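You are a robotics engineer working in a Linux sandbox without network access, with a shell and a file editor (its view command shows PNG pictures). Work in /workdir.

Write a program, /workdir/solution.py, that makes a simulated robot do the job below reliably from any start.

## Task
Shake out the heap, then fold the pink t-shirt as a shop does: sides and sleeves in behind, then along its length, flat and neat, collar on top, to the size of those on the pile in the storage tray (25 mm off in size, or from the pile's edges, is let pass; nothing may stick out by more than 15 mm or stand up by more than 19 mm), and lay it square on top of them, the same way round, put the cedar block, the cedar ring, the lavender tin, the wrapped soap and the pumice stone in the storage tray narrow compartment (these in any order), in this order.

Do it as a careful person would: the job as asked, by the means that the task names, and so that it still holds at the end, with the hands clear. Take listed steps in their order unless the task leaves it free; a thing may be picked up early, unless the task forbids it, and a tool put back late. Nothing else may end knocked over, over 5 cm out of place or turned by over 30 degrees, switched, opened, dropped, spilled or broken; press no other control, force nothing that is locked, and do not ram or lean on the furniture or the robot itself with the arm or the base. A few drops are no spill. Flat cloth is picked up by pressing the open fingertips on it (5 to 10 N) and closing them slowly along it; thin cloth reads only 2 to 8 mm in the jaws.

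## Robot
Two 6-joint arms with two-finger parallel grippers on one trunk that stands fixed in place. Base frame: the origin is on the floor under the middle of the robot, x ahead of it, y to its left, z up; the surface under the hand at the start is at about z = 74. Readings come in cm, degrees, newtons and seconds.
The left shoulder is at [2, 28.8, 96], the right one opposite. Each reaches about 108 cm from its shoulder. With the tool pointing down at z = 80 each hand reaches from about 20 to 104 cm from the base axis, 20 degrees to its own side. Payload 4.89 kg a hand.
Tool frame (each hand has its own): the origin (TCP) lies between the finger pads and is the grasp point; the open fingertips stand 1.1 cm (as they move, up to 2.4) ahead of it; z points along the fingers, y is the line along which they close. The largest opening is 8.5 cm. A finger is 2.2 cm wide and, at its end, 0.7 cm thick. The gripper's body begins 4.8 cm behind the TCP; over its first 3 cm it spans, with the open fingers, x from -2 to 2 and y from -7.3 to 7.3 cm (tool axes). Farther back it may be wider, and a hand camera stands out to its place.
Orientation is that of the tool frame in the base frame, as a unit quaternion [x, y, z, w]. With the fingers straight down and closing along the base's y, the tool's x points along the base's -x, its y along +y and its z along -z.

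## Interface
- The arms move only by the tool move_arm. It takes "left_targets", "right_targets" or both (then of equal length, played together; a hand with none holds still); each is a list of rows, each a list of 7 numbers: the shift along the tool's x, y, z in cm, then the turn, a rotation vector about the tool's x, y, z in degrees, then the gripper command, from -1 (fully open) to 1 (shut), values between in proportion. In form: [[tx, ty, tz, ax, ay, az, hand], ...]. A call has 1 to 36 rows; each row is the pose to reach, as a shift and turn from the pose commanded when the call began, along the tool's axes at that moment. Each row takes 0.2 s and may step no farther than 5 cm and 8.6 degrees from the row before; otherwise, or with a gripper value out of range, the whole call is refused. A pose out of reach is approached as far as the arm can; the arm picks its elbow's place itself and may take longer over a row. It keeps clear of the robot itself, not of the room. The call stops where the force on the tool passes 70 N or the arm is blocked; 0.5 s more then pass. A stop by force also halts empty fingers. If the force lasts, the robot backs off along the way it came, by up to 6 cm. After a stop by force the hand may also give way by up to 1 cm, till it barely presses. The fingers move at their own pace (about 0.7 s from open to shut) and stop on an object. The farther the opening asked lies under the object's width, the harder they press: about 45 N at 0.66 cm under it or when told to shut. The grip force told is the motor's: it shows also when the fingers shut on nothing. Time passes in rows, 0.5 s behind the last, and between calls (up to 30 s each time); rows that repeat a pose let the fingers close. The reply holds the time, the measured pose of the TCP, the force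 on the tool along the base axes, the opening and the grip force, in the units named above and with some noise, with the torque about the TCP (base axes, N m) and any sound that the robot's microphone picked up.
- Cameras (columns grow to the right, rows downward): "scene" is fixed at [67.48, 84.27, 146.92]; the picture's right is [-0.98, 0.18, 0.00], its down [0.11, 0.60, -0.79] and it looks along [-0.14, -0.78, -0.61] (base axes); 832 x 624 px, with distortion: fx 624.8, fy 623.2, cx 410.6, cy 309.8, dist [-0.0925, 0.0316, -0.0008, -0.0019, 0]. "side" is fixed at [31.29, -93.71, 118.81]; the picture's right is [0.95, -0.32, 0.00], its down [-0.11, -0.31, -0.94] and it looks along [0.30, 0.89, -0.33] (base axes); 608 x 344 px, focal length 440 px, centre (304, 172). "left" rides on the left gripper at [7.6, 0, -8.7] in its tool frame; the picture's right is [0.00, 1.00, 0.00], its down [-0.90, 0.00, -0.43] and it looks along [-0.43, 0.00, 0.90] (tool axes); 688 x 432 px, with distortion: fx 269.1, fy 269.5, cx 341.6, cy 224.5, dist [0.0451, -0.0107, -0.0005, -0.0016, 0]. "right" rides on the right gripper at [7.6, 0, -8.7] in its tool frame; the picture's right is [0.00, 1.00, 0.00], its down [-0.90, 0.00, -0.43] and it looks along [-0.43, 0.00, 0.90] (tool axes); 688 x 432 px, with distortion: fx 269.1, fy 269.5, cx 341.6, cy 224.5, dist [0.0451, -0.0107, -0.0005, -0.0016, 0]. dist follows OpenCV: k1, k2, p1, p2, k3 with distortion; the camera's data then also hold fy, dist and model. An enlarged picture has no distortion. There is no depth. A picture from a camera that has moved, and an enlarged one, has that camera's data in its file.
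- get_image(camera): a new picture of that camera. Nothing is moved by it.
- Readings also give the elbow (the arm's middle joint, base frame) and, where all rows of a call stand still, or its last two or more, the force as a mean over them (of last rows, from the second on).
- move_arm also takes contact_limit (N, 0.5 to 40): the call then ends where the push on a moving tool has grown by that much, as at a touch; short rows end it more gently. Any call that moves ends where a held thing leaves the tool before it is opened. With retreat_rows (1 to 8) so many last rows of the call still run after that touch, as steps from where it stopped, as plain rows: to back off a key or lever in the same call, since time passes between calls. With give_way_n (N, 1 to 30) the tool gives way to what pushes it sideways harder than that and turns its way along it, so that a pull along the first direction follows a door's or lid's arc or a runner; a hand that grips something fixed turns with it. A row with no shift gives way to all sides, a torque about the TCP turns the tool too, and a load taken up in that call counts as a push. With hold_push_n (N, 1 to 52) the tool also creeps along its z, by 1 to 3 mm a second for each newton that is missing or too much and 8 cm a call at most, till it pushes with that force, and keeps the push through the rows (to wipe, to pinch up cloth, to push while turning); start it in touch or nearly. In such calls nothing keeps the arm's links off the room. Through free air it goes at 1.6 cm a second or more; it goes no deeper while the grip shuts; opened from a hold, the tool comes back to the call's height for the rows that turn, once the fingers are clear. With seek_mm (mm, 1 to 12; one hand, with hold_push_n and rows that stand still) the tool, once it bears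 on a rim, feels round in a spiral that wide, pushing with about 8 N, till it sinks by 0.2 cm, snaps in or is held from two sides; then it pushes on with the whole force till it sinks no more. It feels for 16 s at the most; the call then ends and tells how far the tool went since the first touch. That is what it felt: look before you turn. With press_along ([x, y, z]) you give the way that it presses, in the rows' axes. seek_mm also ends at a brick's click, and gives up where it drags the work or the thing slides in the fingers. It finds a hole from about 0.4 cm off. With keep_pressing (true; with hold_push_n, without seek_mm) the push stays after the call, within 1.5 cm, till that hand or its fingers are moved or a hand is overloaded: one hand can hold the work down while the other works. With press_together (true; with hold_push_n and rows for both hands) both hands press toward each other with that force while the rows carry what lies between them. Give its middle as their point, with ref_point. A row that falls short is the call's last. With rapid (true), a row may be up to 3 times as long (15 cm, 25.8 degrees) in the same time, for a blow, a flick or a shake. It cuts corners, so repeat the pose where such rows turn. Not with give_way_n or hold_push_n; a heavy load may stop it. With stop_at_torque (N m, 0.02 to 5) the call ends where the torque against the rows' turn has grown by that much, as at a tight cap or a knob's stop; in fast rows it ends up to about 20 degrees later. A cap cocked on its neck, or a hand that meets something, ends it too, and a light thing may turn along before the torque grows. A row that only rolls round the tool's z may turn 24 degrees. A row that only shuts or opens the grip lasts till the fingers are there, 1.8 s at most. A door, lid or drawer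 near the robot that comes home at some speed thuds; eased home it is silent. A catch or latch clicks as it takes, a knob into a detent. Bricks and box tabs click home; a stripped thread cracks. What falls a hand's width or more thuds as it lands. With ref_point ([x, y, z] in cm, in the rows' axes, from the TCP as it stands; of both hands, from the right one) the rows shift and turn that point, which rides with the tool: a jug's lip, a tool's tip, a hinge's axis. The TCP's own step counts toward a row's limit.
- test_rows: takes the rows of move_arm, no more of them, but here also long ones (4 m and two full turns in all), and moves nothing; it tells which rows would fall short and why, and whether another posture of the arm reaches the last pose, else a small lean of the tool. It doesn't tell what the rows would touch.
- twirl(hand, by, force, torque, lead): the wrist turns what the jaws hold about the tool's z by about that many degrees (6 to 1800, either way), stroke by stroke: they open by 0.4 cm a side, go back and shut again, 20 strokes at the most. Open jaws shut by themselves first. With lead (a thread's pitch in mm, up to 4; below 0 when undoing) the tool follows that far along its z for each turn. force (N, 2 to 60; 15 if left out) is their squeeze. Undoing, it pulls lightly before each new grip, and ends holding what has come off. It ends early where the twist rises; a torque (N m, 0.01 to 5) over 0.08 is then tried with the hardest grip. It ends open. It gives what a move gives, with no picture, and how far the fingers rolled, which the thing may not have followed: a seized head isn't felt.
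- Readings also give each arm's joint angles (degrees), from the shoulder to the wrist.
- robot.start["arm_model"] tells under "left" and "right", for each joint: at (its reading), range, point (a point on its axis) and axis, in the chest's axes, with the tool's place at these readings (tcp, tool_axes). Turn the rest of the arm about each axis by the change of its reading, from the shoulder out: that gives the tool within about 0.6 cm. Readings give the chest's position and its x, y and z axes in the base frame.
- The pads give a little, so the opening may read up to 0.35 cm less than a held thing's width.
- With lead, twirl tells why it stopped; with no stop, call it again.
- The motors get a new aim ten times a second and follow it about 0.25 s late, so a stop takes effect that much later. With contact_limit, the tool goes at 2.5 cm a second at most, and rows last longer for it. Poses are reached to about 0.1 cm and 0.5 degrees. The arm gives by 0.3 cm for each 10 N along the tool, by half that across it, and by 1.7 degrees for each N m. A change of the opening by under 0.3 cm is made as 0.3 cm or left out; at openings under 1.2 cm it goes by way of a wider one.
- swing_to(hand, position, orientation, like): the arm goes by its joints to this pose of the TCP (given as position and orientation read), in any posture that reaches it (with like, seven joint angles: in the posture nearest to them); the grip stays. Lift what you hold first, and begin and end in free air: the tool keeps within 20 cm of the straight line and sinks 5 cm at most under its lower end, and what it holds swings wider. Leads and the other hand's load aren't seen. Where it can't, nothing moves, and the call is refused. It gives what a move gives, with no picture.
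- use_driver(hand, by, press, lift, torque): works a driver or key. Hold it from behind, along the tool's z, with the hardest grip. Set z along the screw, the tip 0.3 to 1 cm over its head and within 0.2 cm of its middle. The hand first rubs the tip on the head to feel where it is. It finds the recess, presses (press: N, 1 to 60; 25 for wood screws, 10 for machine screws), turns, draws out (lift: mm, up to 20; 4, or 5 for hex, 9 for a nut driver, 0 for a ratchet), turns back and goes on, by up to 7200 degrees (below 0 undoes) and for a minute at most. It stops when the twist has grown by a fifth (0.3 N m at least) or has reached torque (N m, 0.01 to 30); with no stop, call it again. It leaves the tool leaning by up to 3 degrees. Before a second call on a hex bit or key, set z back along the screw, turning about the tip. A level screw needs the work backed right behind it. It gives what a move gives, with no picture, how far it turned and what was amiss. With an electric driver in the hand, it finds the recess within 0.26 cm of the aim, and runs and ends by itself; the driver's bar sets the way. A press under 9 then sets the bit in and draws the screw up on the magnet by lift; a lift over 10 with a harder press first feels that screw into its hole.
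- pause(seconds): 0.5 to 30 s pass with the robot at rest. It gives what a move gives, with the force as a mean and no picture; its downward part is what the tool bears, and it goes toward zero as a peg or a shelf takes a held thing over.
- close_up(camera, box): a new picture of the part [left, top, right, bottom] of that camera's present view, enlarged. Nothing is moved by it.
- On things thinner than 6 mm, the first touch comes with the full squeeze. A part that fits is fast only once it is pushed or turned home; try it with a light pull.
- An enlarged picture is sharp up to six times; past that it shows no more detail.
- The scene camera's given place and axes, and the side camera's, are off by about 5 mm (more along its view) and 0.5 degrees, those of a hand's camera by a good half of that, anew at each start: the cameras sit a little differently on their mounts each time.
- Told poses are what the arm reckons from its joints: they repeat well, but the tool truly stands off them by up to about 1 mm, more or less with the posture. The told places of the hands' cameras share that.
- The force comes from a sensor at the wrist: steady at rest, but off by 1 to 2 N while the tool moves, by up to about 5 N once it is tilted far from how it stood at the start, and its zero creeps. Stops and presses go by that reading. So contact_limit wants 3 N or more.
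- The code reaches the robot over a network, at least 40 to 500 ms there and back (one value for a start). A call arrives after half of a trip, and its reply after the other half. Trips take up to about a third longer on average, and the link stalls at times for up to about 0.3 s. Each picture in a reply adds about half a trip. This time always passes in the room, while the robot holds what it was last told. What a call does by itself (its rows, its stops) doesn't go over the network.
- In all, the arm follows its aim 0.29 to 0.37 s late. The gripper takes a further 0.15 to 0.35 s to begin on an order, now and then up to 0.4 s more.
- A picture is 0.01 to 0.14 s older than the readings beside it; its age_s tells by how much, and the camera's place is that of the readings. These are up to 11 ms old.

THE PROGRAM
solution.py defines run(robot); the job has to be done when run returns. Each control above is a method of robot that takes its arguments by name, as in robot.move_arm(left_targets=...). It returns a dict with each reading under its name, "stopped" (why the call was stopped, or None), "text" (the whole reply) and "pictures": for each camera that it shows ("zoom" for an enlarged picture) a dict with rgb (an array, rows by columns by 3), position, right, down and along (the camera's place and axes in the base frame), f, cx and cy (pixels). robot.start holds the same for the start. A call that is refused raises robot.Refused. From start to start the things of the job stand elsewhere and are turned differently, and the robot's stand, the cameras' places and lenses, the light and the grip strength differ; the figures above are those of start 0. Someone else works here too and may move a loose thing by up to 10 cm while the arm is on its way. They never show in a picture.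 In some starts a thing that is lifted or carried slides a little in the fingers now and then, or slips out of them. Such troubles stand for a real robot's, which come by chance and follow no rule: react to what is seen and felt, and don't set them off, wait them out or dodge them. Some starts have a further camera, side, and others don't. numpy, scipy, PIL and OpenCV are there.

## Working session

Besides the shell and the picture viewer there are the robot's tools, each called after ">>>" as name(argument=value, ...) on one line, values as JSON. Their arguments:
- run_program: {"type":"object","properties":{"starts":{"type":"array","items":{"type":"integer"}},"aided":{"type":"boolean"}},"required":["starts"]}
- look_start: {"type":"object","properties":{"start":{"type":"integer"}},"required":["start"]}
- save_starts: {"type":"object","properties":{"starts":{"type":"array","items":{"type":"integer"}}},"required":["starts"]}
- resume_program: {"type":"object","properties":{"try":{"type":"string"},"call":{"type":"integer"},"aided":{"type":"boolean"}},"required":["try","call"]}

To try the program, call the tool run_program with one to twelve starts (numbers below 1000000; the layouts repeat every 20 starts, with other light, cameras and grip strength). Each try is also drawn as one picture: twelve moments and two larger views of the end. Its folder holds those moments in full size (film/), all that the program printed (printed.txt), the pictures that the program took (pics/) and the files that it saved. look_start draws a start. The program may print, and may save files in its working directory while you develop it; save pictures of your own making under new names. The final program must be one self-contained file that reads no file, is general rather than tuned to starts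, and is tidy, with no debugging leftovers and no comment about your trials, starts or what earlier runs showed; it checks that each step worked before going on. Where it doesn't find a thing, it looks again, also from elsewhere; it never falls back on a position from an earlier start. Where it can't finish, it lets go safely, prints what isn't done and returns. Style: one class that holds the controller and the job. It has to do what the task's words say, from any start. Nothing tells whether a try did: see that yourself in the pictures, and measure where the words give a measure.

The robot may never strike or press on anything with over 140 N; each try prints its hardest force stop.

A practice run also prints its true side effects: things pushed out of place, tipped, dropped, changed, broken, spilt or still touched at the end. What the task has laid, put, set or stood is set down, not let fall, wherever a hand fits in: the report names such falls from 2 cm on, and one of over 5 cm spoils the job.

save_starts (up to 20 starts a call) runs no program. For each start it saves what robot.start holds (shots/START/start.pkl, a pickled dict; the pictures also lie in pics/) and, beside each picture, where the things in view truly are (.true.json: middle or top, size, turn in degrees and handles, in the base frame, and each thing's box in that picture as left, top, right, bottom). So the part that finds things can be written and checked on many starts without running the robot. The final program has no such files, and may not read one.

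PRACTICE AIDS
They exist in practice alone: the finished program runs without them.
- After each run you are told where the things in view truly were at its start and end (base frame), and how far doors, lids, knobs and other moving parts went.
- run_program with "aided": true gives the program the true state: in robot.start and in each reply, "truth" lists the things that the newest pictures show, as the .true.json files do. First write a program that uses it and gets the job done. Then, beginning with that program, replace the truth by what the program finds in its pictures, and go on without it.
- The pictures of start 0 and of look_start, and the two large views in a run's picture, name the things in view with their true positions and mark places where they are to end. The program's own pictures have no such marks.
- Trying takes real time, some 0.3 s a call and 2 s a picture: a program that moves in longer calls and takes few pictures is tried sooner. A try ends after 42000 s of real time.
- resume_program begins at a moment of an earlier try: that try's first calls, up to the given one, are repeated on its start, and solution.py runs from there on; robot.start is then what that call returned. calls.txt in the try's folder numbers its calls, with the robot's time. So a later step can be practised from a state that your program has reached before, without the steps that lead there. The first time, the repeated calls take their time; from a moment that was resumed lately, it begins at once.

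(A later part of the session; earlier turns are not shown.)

```bash
cd /workdir; sed -n 420,800p dev/main.py
```

```text
        beside_tray = over_table & (points[..., 1] > self.pile[1] + 38)
        pale = self.patches(self.coloured(self.tones(pictures, points, TUB_RIM), "pale") & beside_tray, smooth=15)
        if pale and pale[0].sum() * 0.25 > 0.5 * np.prod(TUB_SIZE):
            self.tub = np.array([*points[pale[0]].mean(0), 90.0])
        return True

    def top_shirt(self, picture, points, z):
        """The mask of the uppermost shirt in the tray, without the pink shadows round it."""
        tones = self.tones([picture], points, z)
        inner = self.within(self.pile, (20, 16), points) & self.coloured(tones, "pink")
        if not inner.any():
            return None
        red, _, light = np.median(tones[inner], 0)
        same = (tones[..., 2] > light - 0.6) & self.coloured(tones, "pinkish")
        same &= (tones[..., 0] > 0.65 * red) | ((tones[..., 2] > light) & (tones[..., 0] > 0.35 * red))
        return next((patch for patch in self.patches(same) if patch[inner].mean() > 0.8), None)

    def find_tray(self):
        """Measure the pile and the tray from above."""
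        for height in (56, 62, 50):
            self.travel(right=self.camera_over("right", self.pile[:2] + [0, 2], height, back=9.5))
            picture = self.photo("right")
            points = self.grid(self.pile[0] + np.array([-36, 36]), self.pile[1] + np.array([-32, 40]), 0.2)
            top = self.top_shirt(picture, points, PILE_TOP - 1)
            if top is None:
                continue
            self.pile, self.pile_size = self.measure_fold(self.pile, points[top])
            tones = self.tones([picture], points, TRAY_RIM)
            guess = np.array([*self.to_world(self.pile, (0, 4.3)), self.pile[2]])
            not_wood = self.coloured(tones, "pale") | self.within(guess, TRAY_SIZE, points, -3.5)
            rim = self.outline(self.corners(TRAY_SIZE))
            tray, misses = self.fit(self.patches(not_wood, smooth=1)[0], points, rim, guess, 4, 4)
            if np.mean(np.abs(misses) < 0.8) > 0.5 and abs(picture["position"][:2] - self.pile[:2]).max() < 6:
                self.tray = tray
                return
        raise RuntimeError("the storage tray is not found")

    def find_tub(self):
        for height in (50, 58, 44):
            self.travel(left=self.camera_over("left", (min(self.tub[0] - 6, 70.0), self.tub[1]), height, 0.0, back=5))
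            if self.read_tub(self.photo("left")):
                return
        raise RuntimeError("the clothes tub is not found")

    def read_tub(self, picture):
        """Fit the outline that the tub's rim and foot make together, where it stands out against the table."""
        eye = picture["position"]
        shrink = (eye[2] - TUB_RIM) / (eye[2] - TABLE)

        def on_table(spots, margin):
            x, y = np.moveaxis(eye[:2] + (spots - eye[:2]) / shrink, -1, 0)
            seen = self.project(picture, spots, TUB_RIM)[2]
            return seen & (x < self.far - margin) & (y < self.left_edge - margin) & (y > self.tray_edge + 2 + margin)

        points = self.grid(self.tub[0] + np.array([-34, 34]), self.tub[1] + np.array([-34, 34]))
        pale = self.coloured(self.tones([picture], points, TUB_RIM), "pale") & on_table(points, -1.0)
        for patch in self.patches(pale, smooth=15)[:1]:
            fits = []
            for yaw in range(0, 180, 30):
                tub = np.array([*points[patch].mean(0), yaw])
                for shift, turn in ((6, 16), (1.5, 4)):
                    rim = self.to_world(tub, self.corners(TUB_SIZE))
                    both = self.to_local(tub, np.vstack([rim, eye[:2] + (rim - eye[:2]) * shrink]))
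                    hull = cv2.convexHull(both.astype("f4"))[:, 0]
                    marks = self.outline([*hull, hull[0]])
                    marks = marks[on_table(self.to_world(tub, marks[:, :2]), 0.5)]
                    if len(marks) == 0:
                        return False
                    tub, misses = self.fit(patch, points, marks, tub, shift, turn)
                fits.append((np.sum(np.abs(misses) < 0.7) - np.sum(np.abs(misses) > 0.7), *tub))
            self.tub = np.array(max(fits)[1:])
            return max(fits)[0] > 25
        return False

    def move_tub(self, goal):
        """Carry the tub to a place by the middle of a long side of its rim, just clear of the table."""
        rim = (TUB_SIZE[0] / 2 - 0.2, 0.0)
        for _ in range(4):
            self.find_tub()
            if np.linalg.norm(self.tub[:2] - goal[:2]) < 2.0 and abs(self.wrap(self.tub[2] - goal[2], 180)) < 6:
                return
            start = np.array([*self.tub[:2], self.wrap(self.tub[2], 180, 125)])
            end = np.array([*goal[:2], self.wrap(goal[2], 180, 125)])
            inner, outer = sorted((start, end), key=lambda place: place[0])
            round_heap = np.array([max(inner[0], outer[0] - 8), inner[1], outer[2]])

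            def at(place, z):
                return self.pose("left", self.to_world(place, rim), z, place[2] - 90, level=True)

            grasp = TUB_RIM - 5.0
            self.move({"left": at(start, TUB_RIM + 6), "open": {"left": 5.0}, "pace": SWIFT}, {"left": at(start, TUB_RIM + 1)})
            try:
                self.move({"left": at(start, grasp)}, contact_limit=12)
                self.move({"open": {"left": SHUT}})
                self.holding.add("left")
                self.move({"left": at(start, grasp + 2.5), "pace": 1.0},
                          *({"left": at(place, grasp + 2.5), "pace": 2.5} for place in (round_heap, end)),
                          {"left": at(end, grasp + 0.1), "pace": 0.6})
                self.tub = end
            except RuntimeError as trouble:
                print("moving the tub:", trouble)
            self.holding.clear()
            self.move({"open": {"left": 5.0}}, {"left": self.raised("left", 14), "pace": 3.0}, may_stop=True)
        raise RuntimeError("the clothes tub could not be moved")

    def clear_tub(self):
        """Stand the tub along the far edge of the table, out of the way of the shirt and its sleeves."""
        if self.tub is not None:
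            self.find_tub()
            self.tub_home = self.tub.copy()
            self.move_tub(np.array([self.far - TUB_SIZE[0] / 2 - 0.5, self.middle - 14, 180.0]))

    # ---------------------------------------------------------------- handling cloth

    def cloth_in(self, pictures, z=TABLE + 0.4):
        """The shirt's mask over the free table, and the grid that it lies on."""
        points = self.grid((self.near - 8, self.far), (self.tray_edge - 14, self.left_edge + 8))
        tones = self.tones(pictures, points, z)
        free = (points[..., 0] > self.near + 0.5) & (points[..., 1] < self.left_edge - 0.5)
        free &= ~self.within(self.tray, TRAY_SIZE, points, 2.0)
        if self.tub is not None:
            free &= ~self.within(self.tub, TUB_SIZE, points, 7.0)
        pink = self.coloured(tones, "pink") & ~self.within(self.pile, self.pile_size, points, 4.0)
        for patch in self.patches(pink | (self.coloured(tones, "pinkish") & free), smooth=5):
            if pink[patch].mean() > 0.3 and patch.sum() > 500:
                return patch, points
        return None, points

    def view_cloth(self):
        """Look down on the free table with both hands; gives the shirt's mask, its grid and the pictures."""
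        for x, height in ((self.near + 30, 54), (self.near + 22, 60), (self.near + 40, 50)):
            self.travel(**{hand: self.camera_over(hand, (x, self.middle + 27 * SIDE[hand]), height) for hand in SIDE})
            pictures = {hand: self.photo(hand) for hand in SIDE}
            mask, points = self.cloth_in(pictures.values())
            if mask is not None:
                return mask, points, pictures
        raise RuntimeError("the shirt is not found on the table")

    def inset(self, mask, points, spot, margin=2.2):
        """The point nearest to spot that lies well on the cloth, with room for a hand."""
        good = cv2.distanceTransform(mask.astype("u1"), cv2.DIST_L2, 5) * 0.25 > margin
        good &= (points[..., 0] > self.near + 3) & (points[..., 1] < self.left_edge - 2)
        good &= ~self.within(self.tray, TRAY_SIZE, points, 4.0)
        if self.tub is not None:
            good &= ~self.within(self.tub, TUB_SIZE, points, 6.5)
        if not good.any():
            raise RuntimeError("there is no room to pinch the shirt")
        return points[good][np.linalg.norm(points[good] - spot, axis=1).argmin()]

    def touch(self, hand, xy, yaw, z=TABLE):
        return self.pose(hand, xy, z, yaw, level=True)

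    def pinch(self, poses, opening, thickness=0.1, shut=None):
        """Press the open fingertips on the cloth and shut them along it, until each hand has this much of it.

        With shut, the hands go on to those poses while the fingers close."""
        def above(height, where=poses):
            return {hand: self.pose(hand, where[hand][:2], where[hand][2] + height, where[hand][3], where[hand][4:],
                                    level=True) for hand in hands}

        def gape(width):
            return {"open": dict.fromkeys(hands, width)}

        hands = list(poses)
        self.move({**above(11), **gape(opening), "pace": SWIFT}, above(2.5),
                  {**above(0.5 - self.drawn_in(opening)), "pace": 1.0})
        for wider in (max(opening, 7.0), 8.0, None):
            self.move({"rows": 3}, {**above(0.6, shut or poses), **gape(1.3), "rows": 10}, gape(SHUT), hold_push_n=9)
            self.holding |= {hand for hand in hands if self.width(hand) >= 0.1}
            hands = [hand for hand in hands if self.width(hand) < thickness]
            if not hands or not wider:
                break
            self.holding -= set(hands)
            self.move({**gape(3.0), **above(1.0, shut or poses)}, {**above(3.5, shut or poses), **gape(wider)},
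                      above(3.0), {**above(0.5 - self.drawn_in(wider)), "pace": 1.0})
        if not self.holding.issuperset(hands):
            raise RuntimeError("the fingers did not catch the cloth")

    def pinch_line(self, ends):
        """Pinch both layers at two spots, across the line between them; gives spots and yaws by hand."""
        spots = dict(zip(("right", "left"), sorted(ends, key=lambda spot: spot[1])))
        yaw = self.bearing(spots["left"] - spots["right"])
        yaws = {"left": yaw - 180, "right": yaw}
        self.pinch({hand: self.touch(hand, spots[hand], yaws[hand]) for hand in SIDE}, 6.0, 0.28)
        return spots, yaws

    def pinch_edge(self, at, opening, thickness):
        """Hold the cloth down with one finger of each hand, and sweep its edge up against that with the other.

        at(depth, lean) gives the poses so far inside the edge, leaning inward. Gives how deep the grip is."""
        tilt = np.degrees(thickness / opening)
        self.pinch(at(opening / 2 - 0.7, 0.8 * tilt), opening, thickness, at(opening - 1.2, 2 * tilt))
        return opening - 0.7

    def release(self, hands, opening=4.0):
        """Open the fingers and draw them back off the cloth."""
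        self.holding -= set(hands)
        back = {hand: self.shifted(self.now(hand), -5 * self.axes(self.now(hand))[:, 2]) for hand in hands}
        legs = [{hand: self.pose(hand, pose[:2], max(pose[2], least), pose[3], pose[4:]) for hand, pose in back.items()}
                for least in (TABLE, TABLE + 18)]
        self.move({"open": dict.fromkeys(hands, opening)}, {**legs[0], "pace": 2.5}, legs[1])

    def let_go(self):
        """After a trouble: set down what is still held, over the free table, and lift the hands."""
        held = [hand for hand in self.holding if self.width(hand) >= 0.1]
        self.holding.clear()
        legs = [{hand: self.raised(hand, max(0.0, TABLE + 25 - self.now(hand)[2])) for hand in SIDE}]
        if held:
            spots = {hand: (self.near + 28, self.middle + 16 * SIDE[hand] * (len(held) - 1)) for hand in held}
            legs.append({hand: self.pose(hand, spots[hand], TABLE + 60) if hand in held else self.rest(hand)
                         for hand in SIDE})
            legs.append({hand: self.pose(hand, spots[hand], TABLE + 12) for hand in held})
        self.move(*legs, may_stop=True)
        if held:
            self.release(held, OPEN)

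    def shake(self, poses):
        """Legs that shake what hangs from these poses."""
        low = {hand: self.shifted(pose, (0, 0, -9)) for hand, pose in poses.items()}
        return [{**pose, "pace": 10.0} for pose in (low, poses, low, poses)] + [{"rows": 2}]

    @staticmethod
    def tip_of(cloth, remoteness):
        """The spot to pinch just inside the most remote tip of the cloth, and the way that this tip points."""
        tip = cloth[remoteness > remoteness.max() - 0.4].mean(0)
        way = tip - cloth[np.linalg.norm(cloth - tip, axis=1) < 7].mean(0)
        way /= max(np.linalg.norm(way), 1e-6)
        return tip - 2.8 * way, way

    # ---------------------------------------------------------------- shaking out

    def grab_heap(self, centre):
        """Take the top fold of the heap; gives the hand that has it."""
        hand = "right" if centre[1] < 28 else "left"
        pictures = []
        for side in (-4.5, 4.5):
            self.travel(**{hand: self.camera_over(hand, centre + [side, 3 * SIDE[hand]], 48, back=9.5),
                           OTHER[hand]: self.rest(OTHER[hand])})
            pictures.append(self.photo(hand))
        top, height = self.heap_top(pictures, centre)
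        if height < TABLE + 5.5:
            self.pinch({hand: self.touch(hand, top, INWARD[hand], max(TABLE, height - 1.5))}, 6.0)
            return hand
        self.move({hand: self.pose(hand, top, height + 4), "open": {hand: 5.0}, "pace": SWIFT},
                  {hand: self.pose(hand, top, height - 4.5), "pace": 3.0}, {"open": {hand: SHUT}})
        self.holding.add(hand)
        return hand

    def grab_tip(self, mask, points, remoteness, hand=None):
        """Take the most remote tip of a shirt that lies spread; gives the hand that has it."""
        spot, way = self.tip_of(points[mask], remoteness)
        spot = self.inset(mask, points, spot, 1.2)
        hand = hand or ("left" if spot[1] > self.middle - 10 else "right")
        self.travel(**{OTHER[hand]: self.rest(OTHER[hand])})
        self.pinch({hand: self.touch(hand, spot, self.yaw_along(hand, way))}, 6.0)
        return hand

    def yaw_along(self, hand, way):
        return INWARD[hand] + np.clip(self.wrap(self.bearing(way) - INWARD[hand], 180), -50, 50)

    def heap_top(self, pictures, centre):
        points = self.grid(centre[0] + np.array([-14, 14]), centre[1] + np.array([-14, 14]))
        heights, scores = self.relief(pictures, points, np.arange(TABLE, TABLE + 20, 0.5), 6)
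        sure = (scores > 0.6) & ~self.within(self.pile, self.pile_size, points, 2.0)
        cloth = np.all([self.coloured(self.tones([picture], points, heights), "pinkish") for picture in pictures], 0)
        if self.tub is not None:
            cloth &= ~self.within(self.tub, TUB_SIZE, points, 2.0)
        heights = cv2.medianBlur((4 * (heights - TABLE) * (sure & cloth)).astype("u1"), 15) / 4
        merit = cv2.GaussianBlur(heights + 3.0 * cloth, (0, 0), 8)
        best = np.unravel_index(merit.argmax(), merit.shape)
        if not cloth[best]:
            raise RuntimeError("the top of the heap is not found")
        return points[best], TABLE + heights[best]

    def take_lowest(self, hand, first=False):
        """Let the shirt hang from a hand, trail its lowest tip out on the table, and pinch that with the other.

        The first time it is shaken, and it hangs shorter, as it is held by its middle."""
        other, side = OTHER[hand], SIDE[hand]
        x, y = max(self.near + 24, 46), self.middle + 2 - (20 if first else 6) * side
        high = {hand: self.pose(hand, (x, y), TABLE + 80)}
        self.holding.discard(other)
        self.move({"open": {other: OPEN}, hand: self.raised(hand, 3), "rows": 2},
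                  {hand: self.raised(hand, 22), other: self.rest(other), "pace": 6.0},
                  {**high, "pace": 7.0}, *(self.shake(high) if first else [{"rows": 3}]))
        self.move({hand: self.pose(hand, (x, y + 22 * side), TABLE + 48), "pace": 6.0},
                  {hand: self.pose(hand, (x, y + 46 * side), TABLE + 16),
                   other: self.camera_over(other, (x, y - 6 * side), 48), "pace": 6.0}, {})
        mask, points = self.cloth_in([self.photo(other)])
        if mask is None:
            raise RuntimeError("the shirt's lowest tip is not found")
        cloth, held = points[mask], self.now(hand)[:2]
        cloth = cloth[(held[1] - cloth[:, 1]) * side > 3]
        if len(cloth) < 100:
            raise RuntimeError("the shirt did not trail out on the table")
        spot, way = self.tip_of(cloth, np.linalg.norm(cloth - held, axis=1))
        self.pinch({other: self.touch(other, self.inset(mask, points, spot, 1.2), self.yaw_along(other, way))}, 6.0)
        return other

    def both_at(self, x, ys, height, lean=0.0):
        return {hand: self.pose(hand, (x, ys[hand]), TABLE + height, lean=(lean, 0.0)) for hand in SIDE}

    def stretch(self, most):
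        """Draw the hands apart until the cloth between them is taut; gives how far apart to carry it."""
        self.move({**{hand: self.shifted(self.now(hand), (0, most / 2 * SIDE[hand], 0)) for hand in SIDE},
                   "pace": 0.5}, contact_limit=3.5, may_stop=True)
        return self.now("left")[1] - self.now("right")[1] - 1.0

    def lay_diagonal(self):
        """Hold the shirt out between a hem corner and the opposite sleeve, and lay it down away from the robot."""
        start, end = max(self.near - 1, 21), self.near + 48
        ys = {hand: self.middle + 30 * SIDE[hand] for hand in SIDE}
        self.move({hand: self.raised(hand, 10) for hand in SIDE}, {**self.both_at(start + 12, ys, 52), "pace": 6.0})
        span = min(self.stretch(16), self.left_edge - self.tray_edge - 7)
        ys = {hand: self.middle + 1 + span / 2 * SIDE[hand] for hand in SIDE}
        high = self.both_at(start + 12, ys, 58)
        self.move(high, *self.shake(high), self.both_at(start, ys, 48), self.both_at(start + 3, ys, 40),
                  self.both_at(end - 6, ys, 6), {**self.both_at(end, ys, 1.5), "pace": 3.0})
        self.release(SIDE)

    def hang(self, hem, shoulder, x, height):
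        """Lift the shirt by a spot on its hem and one on a shoulder, to hang at x; gives each hand's y."""
        spots, yaws = self.pinch_line([hem, shoulder])
        raised = {hand: self.pose(hand, spots[hand], TABLE + 22, yaws[hand]) for hand in SIDE}
        self.move({**raised, "pace": 6.0},
                  {**self.both_at(x, self.lane(hem, shoulder, np.linalg.norm(hem - shoulder)), height), "pace": 6.0})

    def lane(self, hem, shoulder, span):
        """Each hand's y that brings the shirt to lie midway between the tray and the table's edge."""
        hem_hand = "left" if hem[1] > shoulder[1] else "right"
        middle = self.middle + 0.5 * SIDE[hem_hand] + 0.5
        return {hand: middle + span / 2 * SIDE[hand] for hand in SIDE}

    def lay_flat(self, hem, shoulder):
        """Let the shirt hang from one side, and lay it down toward the robot."""
        end = max(self.near + 5, 26)
        self.hang(hem, shoulder, end + 50, 68)
        ys = self.lane(hem, shoulder, self.stretch(6))
        self.move(self.both_at(end + 57, ys, 64), {"rows": 2}, self.both_at(end + 52, ys, 47),
                  self.both_at(end + 29, ys, 26), self.both_at(end + 6, ys, 6),
                  {**self.both_at(end, ys, 1.5), "pace": 3.0})
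        self.release(SIDE)

    def fit_part(self, mask, points, line, side, anchor, guess, shift, turn):
        """Fit a part of the shirt's outline, mirrored where side is -1, whose point anchor lies near guess.

        Gives the place of the shirt as this part tells it (the middle of its hem), and the mean miss."""
        line = (np.array(line) - anchor) * (1, side)
        place, misses = self.fit(mask, points, self.outline(line[::side]), np.array(guess), shift, turn)
        place[:2] = self.to_world(place, np.multiply(anchor, (-1, -side)))
        return place, np.minimum(np.abs(misses), 3).mean()

    def match_diagonal(self, mask, points):
        """If the shirt lies folded on its diagonal: its free hem corner, shoulder and sleeve tip."""
        cloth, matches = points[mask], []
        for side in (1, -1):
            guess = (np.percentile(cloth[:, 0], 1), cloth[:, 1].mean(), 138.0 * side)
            place, miss = self.fit_part(mask, points, COLLAR + SLEEVE, side, SHOULDER, guess, 18, 28)
            hem, _ = self.tip_of(cloth, -side * cloth[:, 1])
            astray = np.linalg.norm(hem - self.to_world(place, np.multiply(HEM_CORNER, (1, side))))
            marks = self.to_world(place, np.multiply([np.subtract(SHOULDER, (2.0, 1.0)), SLEEVE[2]], (1, side)))
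            matches.append((miss + 0.06 * max(astray - 8, 0), hem, *marks))
        miss, *spots = min(matches, key=lambda match: match[0])
        return spots if miss < 0.8 and mask.sum() / 16 > 1600 else None

    def fit_corner(self, mask, points, far):
        """Fit the far corner of the hem."""
        cloth = points[mask]
        guess = (*cloth[np.argmax(cloth @ [0.6, far])], -90.0 * far)
        return self.fit_part(mask, points, CORNER, far, HEM_CORNER, guess, 9, 20)

    def fit_collar(self, mask, points, nape, yaw, across):
        """Fit the collar, with the shoulders to this distance from the centre line."""
        half = COLLAR + [(self.shoulder_line(across), across)]
        top = [(along, -out) for along, out in half[:0:-1]] + half
        return self.fit_part(mask, points, top, 1, NAPE, (*nape, yaw), 7.5, 16)

    @staticmethod
    def shoulder_line(across):
        return np.interp(across, (COLLAR[-1][1], SHOULDER[1]), (COLLAR[-1][0], SHOULDER[0]))
```

```bash
cd /workdir; sed -n 800,1141p dev/main.py
```

```text
    def match_flat(self, mask, points):
        """If the shirt lies spread out along y: its place as the far hem corner tells it, and as the collar does."""
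        matches = []
        for far in (1, -1):
            by_hem, more = self.fit_corner(mask, points, far)
            by_collar, miss = self.fit_collar(mask, points, self.to_world(by_hem, NAPE), by_hem[2], 17.0)
            matches.append((miss + more, by_hem, by_collar))
        miss, by_hem, by_collar = min(matches, key=lambda match: match[0])
        if miss > 1.2 or mask.sum() / 16 < 2500:
            return None
        return by_hem, by_collar

    def far_line(self, mask, points, by_hem, by_collar, across):
        """The spots on the hem and on the shoulder at this distance from the centre line, on the far side."""
        far = -np.sign(by_collar[2])
        top = self.shoulder_line(across)
        spots = self.to_world(by_hem, (2.6, far * across)), self.to_world(by_collar, (top - 2.6, far * across))
        return [self.inset(mask, points, spot) for spot in spots]

    def front_is_up(self, place, pictures):
        """Whether the deep front neckline shows."""
        return self.neckline(place, pictures) > 0.025

    def neckline(self, place, pictures):
        hand = "left" if place[2] > 0 else "right"
        corners = self.to_world(place, [(along, across) for along in (46, 70) for across in (-14, 14)])
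        picture = self.enlarged(hand, pictures[hand], corners, TABLE)
        polar = self.grid((5.5, 12.0), (-5.6, 5.6), 0.1)
        arcs = polar[..., :1] * np.moveaxis(self.heading(180 + 10 * polar[..., 1]), 0, -1)
        scores = []
        for centre in self.grid((64.5, 67.6), (-1.5, 1.6), 0.75).reshape(-1, 2):
            light = self.tones([picture], self.to_world(place, arcs + centre), TABLE + 0.4)[..., 2]
            sectors = cv2.resize(np.nan_to_num(light), (4, len(light)), interpolation=cv2.INTER_AREA)
            dips = np.minimum(sectors[:-14], sectors[14:]) - sectors[7:-7]
            dips = cv2.dilate(dips, np.ones((7, 1), "u1")).min(1)
            scores.append(dips[:22].max() + dips[24:].max())
        return max(scores)

    def shake_out(self):
        """Bring the shirt to lie flat and face up, its hem toward the tray; gives the ends of its far fold line."""
        for _ in range(10):
            mask, points, pictures = self.view_cloth()
            cloth, flat = points[mask], self.match_flat(mask, points)
            if flat and flat[1][2] > 0:
                if self.front_is_up(flat[1], pictures):
                    return self.far_line(mask, points, *flat, (self.size[1] + LOOP) / 2)
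                self.lay_flat(*self.far_line(mask, points, *flat, 20.5))
                continue
            hem, shoulder, sleeve = self.match_diagonal(mask, points) or [None] * 3
            if hem is None and mask.sum() / 16 < 800:
                hand = self.take_lowest(self.take_lowest(self.grab_heap(cloth.mean(0)), first=True))
            elif hem is None:
                hand = self.take_lowest(self.grab_tip(mask, points, np.linalg.norm(cloth - cloth.mean(0), axis=1)))
            elif hem[1] > shoulder[1]:  # the wrong way round: from a sleeve in the left hand, the right gets the hem
                hand = self.grab_tip(mask, points, -np.linalg.norm(cloth - sleeve, axis=1), "left")
            else:
                self.lay_flat(self.inset(mask, points, hem, 1.2), self.inset(mask, points, shoulder))
                continue
            self.take_lowest(hand)
            self.lay_diagonal()
        raise RuntimeError("the shirt does not come to lie flat")

    # ---------------------------------------------------------------- folding

    def fold_first_side(self, hem, shoulder):
        """Let the shirt hang from its far fold line, and lay it down toward the robot: face down, the flap on top."""
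        end = self.near + 9.5
        self.hang(hem, shoulder, end + 46, 56)
        span = np.linalg.norm(hem - shoulder)
        ys, slack = self.lane(hem, shoulder, span + 3.2), self.lane(hem, shoulder, span)
        self.move({**self.both_at(end + 50, ys, 53), "pace": 2.5}, {"rows": 2})
        self.move({**self.both_at(end + 45, ys, 47), "pace": 3.0}, self.both_at(end + 38, ys, 35),
                  self.both_at(end + 8, ys, 7.5, 20), {**self.both_at(end + 3, ys, 3, 20), "pace": 2.0},
                  {**self.both_at(end, ys, 1.2, 20), "pace": GENTLE}, self.both_at(end, slack, 1.2, 20))
        self.release(SIDE, 3.0)

    def fold_second_side(self, place, mask, points):
        """Carry the far hem corner and the far sleeve over onto the back, to leave a strip as wide as the pile."""
        far = int(-np.sign(place[2]))
        stations, edges = self.long_edges(place, points[mask])
        slope, offset = np.polyfit(stations, edges[-far], 1)
        if np.abs(edges[-far] - offset - slope * stations).max() > 2:
            raise RuntimeError("the first side did not fold in cleanly")
        fold = np.array([*self.to_world(place, (0, offset + far * self.size[1])), place[2] + np.degrees(slope)])
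        out = self.heading(fold[2] + 90 * far)
        by_hem, miss = self.fit_corner(mask, points, far)
        tip = self.to_world(by_hem, np.multiply(SLEEVE[2], (1, far)))
        by_sleeve, more = self.fit_part(mask, points, SLEEVE, far, SLEEVE[2], (*tip, by_hem[2]), 6, 16)
        if max(miss, more) > 1.0:
            raise RuntimeError("the second side does not lie flat")
        rims = self.to_world(by_hem, (2.4, far * HEM_CORNER[1])), self.to_world(by_sleeve, (52.0, far * 33.8))
        rims = dict(zip(("right", "left"), sorted(rims, key=lambda spot: spot[1])))
        yaws = {hand: INWARD[hand] + self.bearing(out) for hand in SIDE}
        depth = self.pinch_edge(lambda inside, lean: {
            hand: self.pose(hand, rims[hand] - out * inside, TABLE + 0.1, yaws[hand], -out * lean, level=True)
            for hand in SIDE}, 4.6, 0.28)

        def at(part, rise, lean, pull=0.7):
            """Poses at this part of each hand's own way from the fold line, and this part of it in height."""
            poses = {}
            for hand, rim in rims.items():
                flap = (rim - fold[:2]) @ out - depth
                spot = rim - out * (depth + flap * (1 - part) + LOOP * min(part, 0)) + (0, pull * SIDE[hand])
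                poses[hand] = self.pose(hand, spot, TABLE + 1.5 + flap * rise, yaws[hand], out * lean)
            return poses

        self.move({**at(0.7, 0.4, 0), "pace": 2.5}, {**at(0.0, 0.7, 15), "pace": 2.5},
                  {**at(-0.7, 0.3, 30), "pace": 2.5}, {**at(-1.0, 0.0, 35), "pace": GENTLE}, at(-1.0, 0.0, 35, 0.0))
        self.release(SIDE, 3.0)

    def abreast(self, place, along, half, z, lean=0.0, level=False):
        """Poses side by side, this far along from a place, with the jaws along it and the fingers leaning that way."""
        centre, across = self.to_world(place, (along, 0)), self.heading(place[2] - 90)
        x, y = centre + across * half
        aside = np.clip(0.9 * (-y - 20) + 1.5 * (38 - x), 0, 28)
        apart = {"left": (-aside - 12 * across[0], -aside / 3), "right": (0, 0)}  # keeps the arms off each other
        return {hand: self.pose(hand, centre + across * half * SIDE[hand], z, place[2] - 90,
                                lean * self.heading(place[2]) + apart[hand], level) for hand in SIDE}

    def end_of(self, place, cloth, end):
        """The place of the middle of a folded shirt's hem (end -1) or shoulder line (1), and half a grip's span."""
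        local = self.to_local(place, cloth) * (end, 1)
        across = local[np.abs(local[:, 0].max() - 9 - local[:, 0]) < 1.5, 1]
        middle, half = (across.min() + across.max()) / 2, np.ptp(across) / 2 - 3.2
        edge = local[np.abs(np.abs(local[:, 1] - middle) - half) < 0.5, 0].max()
        return np.array([*self.to_world(place, (end * edge, middle)), place[2]]), half

    def measure_folded(self, guess, length):
        """Look at the folded shirt; gives its place, its size, its mask and its grid."""
        mask, points, _ = self.view_cloth()
        place, size = self.measure_fold(guess, points[mask])
        _, edges = self.long_edges(place, points[mask])
        if np.abs(edges[1] - edges[-1] - self.size[1]).max() > 6 or abs(size[0] - length) > 6:
            raise RuntimeError("the shirt did not fold to the pile's size")
        return place, size, mask, points

    def fold_hem(self, strip, size, mask, points):
        """Draw the strip to where both hands reach its collar end, and carry its hem over onto the shoulders."""
        hem, half = self.end_of(strip, points[mask], -1)
        top, _ = self.end_of(strip, points[mask], 1)
        top[:2] = self.to_world(top, (size[0] / 2 - self.to_local(strip, top)[0], 0))
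        nape = self.to_world(top, (NAPE[0] - COLLAR[2][0], 0))
        before = self.to_world(self.fit_collar(mask, points, nape, strip[2], 12.0)[0], NAPE)
        depth = self.pinch_edge(lambda inside, lean: self.abreast(hem, inside, half, TABLE + 0.2, lean, True), 5.0, 0.45)
        flap = size[0] - self.size[0] - depth
        drag = max(top[1] - 36.0, 0.0)
        crease = np.array([*self.to_world(hem, (depth + flap - drag, 0)), strip[2]])
        half += 0.4
        self.move({**self.abreast(crease, drag - flap + 2.5, half, TABLE + 9), "pace": 2.5},
                  {**self.abreast(crease, 2.5 - flap, half, TABLE + 9), "pace": 3.0},
                  {**self.abreast(crease, -0.6 * flap, half, TABLE + 0.7 * flap), "pace": 3.0},
                  {**self.abreast(crease, -0.1 * flap, half, TABLE + 0.85 * flap), "pace": 3.0},
                  {**self.abreast(crease, 0.35 * flap, half, TABLE + 0.65 * flap), "pace": 3.0}, {"rows": 2})
        mask, points = self.cloth_in([self.photo("right")])
        if mask is None:
            raise RuntimeError("the collar is not seen")
        collar, miss = self.fit_collar(mask, points, before - drag * self.heading(strip[2]), strip[2], 12.0)
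        if miss > 1.0:
            raise RuntimeError("the collar is not seen")
        top[:2] += self.to_world(collar, NAPE) - before
        end = flap - self.size[0] - 1.5 * LOOP
        self.move({**self.abreast(top, end - 7, half, TABLE + 8, -20), "pace": 3.0},
                  {**self.abreast(top, end - 2, half, TABLE + 3.5, -25), "pace": 2.0},
                  {**self.abreast(top, end, half, TABLE + 2.0, -25), "pace": GENTLE})
        self.release(SIDE, 3.0)

    def lay_on_pile(self, bundle, size, mask, points):
        """Pick the folded shirt up by its shoulders and hem, and lay it on the pile face up, its fold first."""
        edge, half = self.end_of(bundle, points[mask], 1)
        self.travel(**self.abreast(edge, 0, half, TABLE + 25))
        depth = self.pinch_edge(lambda inside, lean: self.abreast(edge, -inside, half, TABLE + 0.4, -lean, True), 8.0, 0.8)
        hang = self.to_local(bundle, edge)[0] - depth + size[0] / 2
        start = np.array([*self.to_world(edge, (-depth - 0.8 * hang, 0)), edge[2]])
        end = np.array([*self.to_world(self.pile, (-size[0] / 2, 0)), self.wrap(self.pile[2] + 180, 360, edge[2])])
        high, half = PILE_TOP + hang + 4, half + 0.3
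        legs = [{**self.abreast(start, 0.6 * hang, half, TABLE + 0.4 * hang), "pace": 2.5},
                {**self.abreast(start, 0, half, high), "pace": 3.5}]
        for part in np.sin(np.linspace(0, np.pi / 2, 19)[1:]) ** 2:
            legs.append({**self.abreast(start + (end - start) * part, 0, half, high), "pace": 2 * SWIFT})
        self.move(*legs, {"rows": 3})
        legs = [{**self.abreast(end, 0, half, PILE_TOP + hang + 1), "pace": 2.0}]
        for part in np.linspace(0, 1, 15)[1:]:
            z = PILE_TOP + hang + 1 - (hang - 1) * part
            legs.append(self.abreast(end, -hang * part, half, z, 25 * part))
        self.move(*legs)
        self.let_down(end, size[0], half)

    def let_down(self, end, length, half):
        self.release(SIDE, 4.0)
        self.smooth_collar(end, length, half)

    def smooth_collar(self, end, length, half, height=1.6, lean=-30):
        """Stroke along both shoulders with shut fingers, to roll out what the grip has curled back."""
        self.move({**self.abreast(end, 15 - length, half, PILE_TOP + 8, lean), "open": dict.fromkeys(SIDE, SHUT)},
                  {**self.abreast(end, 14 - length, half, PILE_TOP + height, lean), "pace": 2.0},
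                  {**self.abreast(end, -length - 1, half, PILE_TOP + height, lean), "pace": GENTLE},
                  self.abreast(end, -length - 1, half, PILE_TOP + 12, lean))

    def leave_pile(self):
        self.move({"left": self.pose("left", (48, self.middle - 20), TABLE + 25, self.now("left")[3]), "pace": SWIFT},
                  {"left": self.rest("left"), "pace": SWIFT})

    def fold(self, hem, shoulder):
        """Fold the flat shirt, sides first; gives its place, its size, its mask and its grid."""
        place = np.array([self.near + 21, self.middle, 90.0 * np.sign(shoulder[1] - hem[1])])
        self.fold_first_side(hem, shoulder)
        self.fold_second_side(place, *self.view_cloth()[:2])
        self.fold_hem(*self.measure_folded(place, COLLAR[2][0] + 1))
        return self.measure_folded(place, self.size[0])

    def do_shirt(self):
        for _ in range(3):
            try:
                folded = self.fold(*self.shake_out())
                self.find_tray()
                self.lay_on_pile(*folded)
                self.leave_pile()
                return True
            except RuntimeError as trouble:
                print("folding the shirt:", trouble)
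                self.let_go()
        return False

    # ---------------------------------------------------------------- the small things

    @property
    def compartment(self):
        return np.array([*self.to_world(self.tray, (0, COMPARTMENT_OFFSET)), self.tray[2]])

    def spot_thing(self, name, picture, centre, reach):
        """The place of a thing within reach of centre, its yaw along its length, and the level that it stands on."""
        look, length, width, height = THINGS[name]
        cell = 0.12
        points = self.grid(centre[0] + np.array([-reach, reach]), centre[1] + np.array([-reach, reach]), cell)
        tones = self.tones([picture], points, BOARD_TOP + height)
        likeness = self.likeness(tones, look) * (points[..., 0] > self.near + 1) * (points[..., 0] < self.far)
        window = self.grid((-40, 41), (-40, 41), 1) * cell

        def match(yaw):
            local = np.abs(self.to_local(np.array([0, 0, yaw]), window))
            beyond = (local - (length / 2, width / 2)).max(-1)
            if length == width:
                beyond = np.linalg.norm(local, axis=-1) - length / 2
            top = np.clip(0.5 - beyond / cell, 0, 1) * (beyond > -RING_WALL if "ring" in name else 1)
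            rest = np.clip(0.5 - (beyond - 0.8) / cell, 0, 1) - top
            scores = cv2.filter2D(likeness, -1, top / top.sum() - rest / rest.sum(), borderType=cv2.BORDER_CONSTANT)
            return scores.max(), *points[np.unravel_index(scores.argmax(), scores.shape)], yaw

        best = match(0.0)
        if length != width:
            best = max(map(match, max(map(match, range(0, 180, 12)))[3] + np.arange(-7.5, 8, 1.5)))
        if best[0] < 0.55:
            return None
        place = np.array(best[1:])
        around = self.within(place, (length, width), points, 1.5) & ~self.within(place, (length, width), points, 0.5)
        return place, BOARD_TOP if self.coloured(tones, "slate")[around].mean() > 0.3 else TABLE

    def look_at_thing(self, name, centre, height):
        self.travel(right=self.camera_over("right", centre, height, back=9.5))
        return self.spot_thing(name, self.photo("right"), centre, height - 15)

    def find_thing(self, name):
        """Search for a thing from above, then look at it closely."""
        beyond = self.to_world(self.tray, (TRAY_SIZE[0] / 2 + 10, 0))
        for centre in (beyond + [0, 4], beyond + [0, 22], beyond - [0, 16], self.compartment[:2], self.tray[:2]):
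            seen = self.look_at_thing(name, centre, 38)
            seen = seen and self.look_at_thing(name, seen[0][:2], 24)
            if seen:
                return seen
        raise RuntimeError(f"the {name} is not found")

    def stowed(self, place):
        return self.within(self.compartment, COMPARTMENT_SIZE, place[:2], -1.2)

    def carry_thing(self, name, place, foot, slot, by_sides):
        """Take a thing by its ends or its sides, and set it down lengthwise in the compartment."""
        _, length, width, _ = THINGS[name]
        span, lengthwise = width if by_sides else length, self.compartment[2] + (0 if by_sides else 90)
        yaw = lengthwise if length == width else self.wrap(place[2] + (0 if by_sides else 90), 180, 45)
        depth = 0.5 - self.drawn_in(span)

        def at(xy, height, angle=lengthwise):
            return {"right": self.pose("right", xy, height + depth, angle, level=True)}

        self.move({**at(place, foot + 5, yaw), "open": {"right": span + 1.8}, "pace": SWIFT}, {})
        self.move({**at(place, foot, yaw), "pace": 0.5}, contact_limit=8)
        self.move({"open": {"right": span - 0.45}}, {"rows": 2})
        if self.width("right") < span - 0.41 or self.readings["right_grip_force"] < 5:
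            raise RuntimeError("the fingers did not get hold of it")
        clear = TRAY_RIM + 1.8
        entry = self.to_world(self.compartment, (COMPARTMENT_SIZE[0] / 2 + 7, 0))
        goal = self.to_world(self.compartment, (slot, 0))
        self.move({**at(place, clear, yaw), "pace": GENTLE}, {**at(entry, clear), "pace": 3.5},
                  {**at(goal, clear), "pace": 3.5}, {})
        if self.readings["right_grip_force"] < 5:
            raise RuntimeError("it has slipped out of the fingers")
        self.move({**at(goal, TRAY_FLOOR + 1.0), "pace": 0.5}, {**at(goal, TRAY_FLOOR - 0.1), "pace": 0.15},
                  contact_limit=5, may_stop=True)
        self.move({"open": {"right": span + 0.7}}, {**at(goal, clear + 3), "pace": GENTLE})

    def stow(self, name, slot, by_sides=False):
        """One try at putting a thing in its slot; tells whether it is then seen in the compartment."""
        try:
            place, foot = self.find_thing(name)
            if self.stowed(place):
                return True
            self.carry_thing(name, place, foot, slot, by_sides)
            seen = self.look_at_thing(name, self.to_world(self.compartment, (slot, 0)), 26)
            return bool(seen) and self.stowed(seen[0])
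        except RuntimeError as trouble:
            print(f"putting the {name} away:", trouble)
            self.move({"open": {"right": min(self.opening["right"] + 1.0, OPEN)}},
                      {"right": self.raised("right", 8), "pace": GENTLE}, may_stop=True)
            return False

    def do_things(self):
        """Give each thing a slot of its own in the compartment; gives the things that are not in it."""
        self.find_tray()
        lengths = np.array([thing[1] for thing in THINGS.values()])
        gap = (COMPARTMENT_SIZE[0] - lengths.sum()) / (len(THINGS) + 1)
        slots = dict(zip(THINGS, np.cumsum(lengths + gap) - lengths / 2 - COMPARTMENT_SIZE[0] / 2))
        missing = list(THINGS)
        for by_sides in (False, False, True, False, True):
            missing = [name for name in missing if not self.stow(name, slots[name], by_sides)]
        return missing

    # ---------------------------------------------------------------- the job

    def run(self):
        self.survey()
        self.clear_tub()
        self.do_shirt()
        self.do_things()
        self.travel(right=self.rest("right"))
        if self.tub_home is not None:
            self.move_tub(self.tub_home)
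        self.travel(left=self.rest("left"))


def run(robot):
    ShirtJob(robot).run()
```

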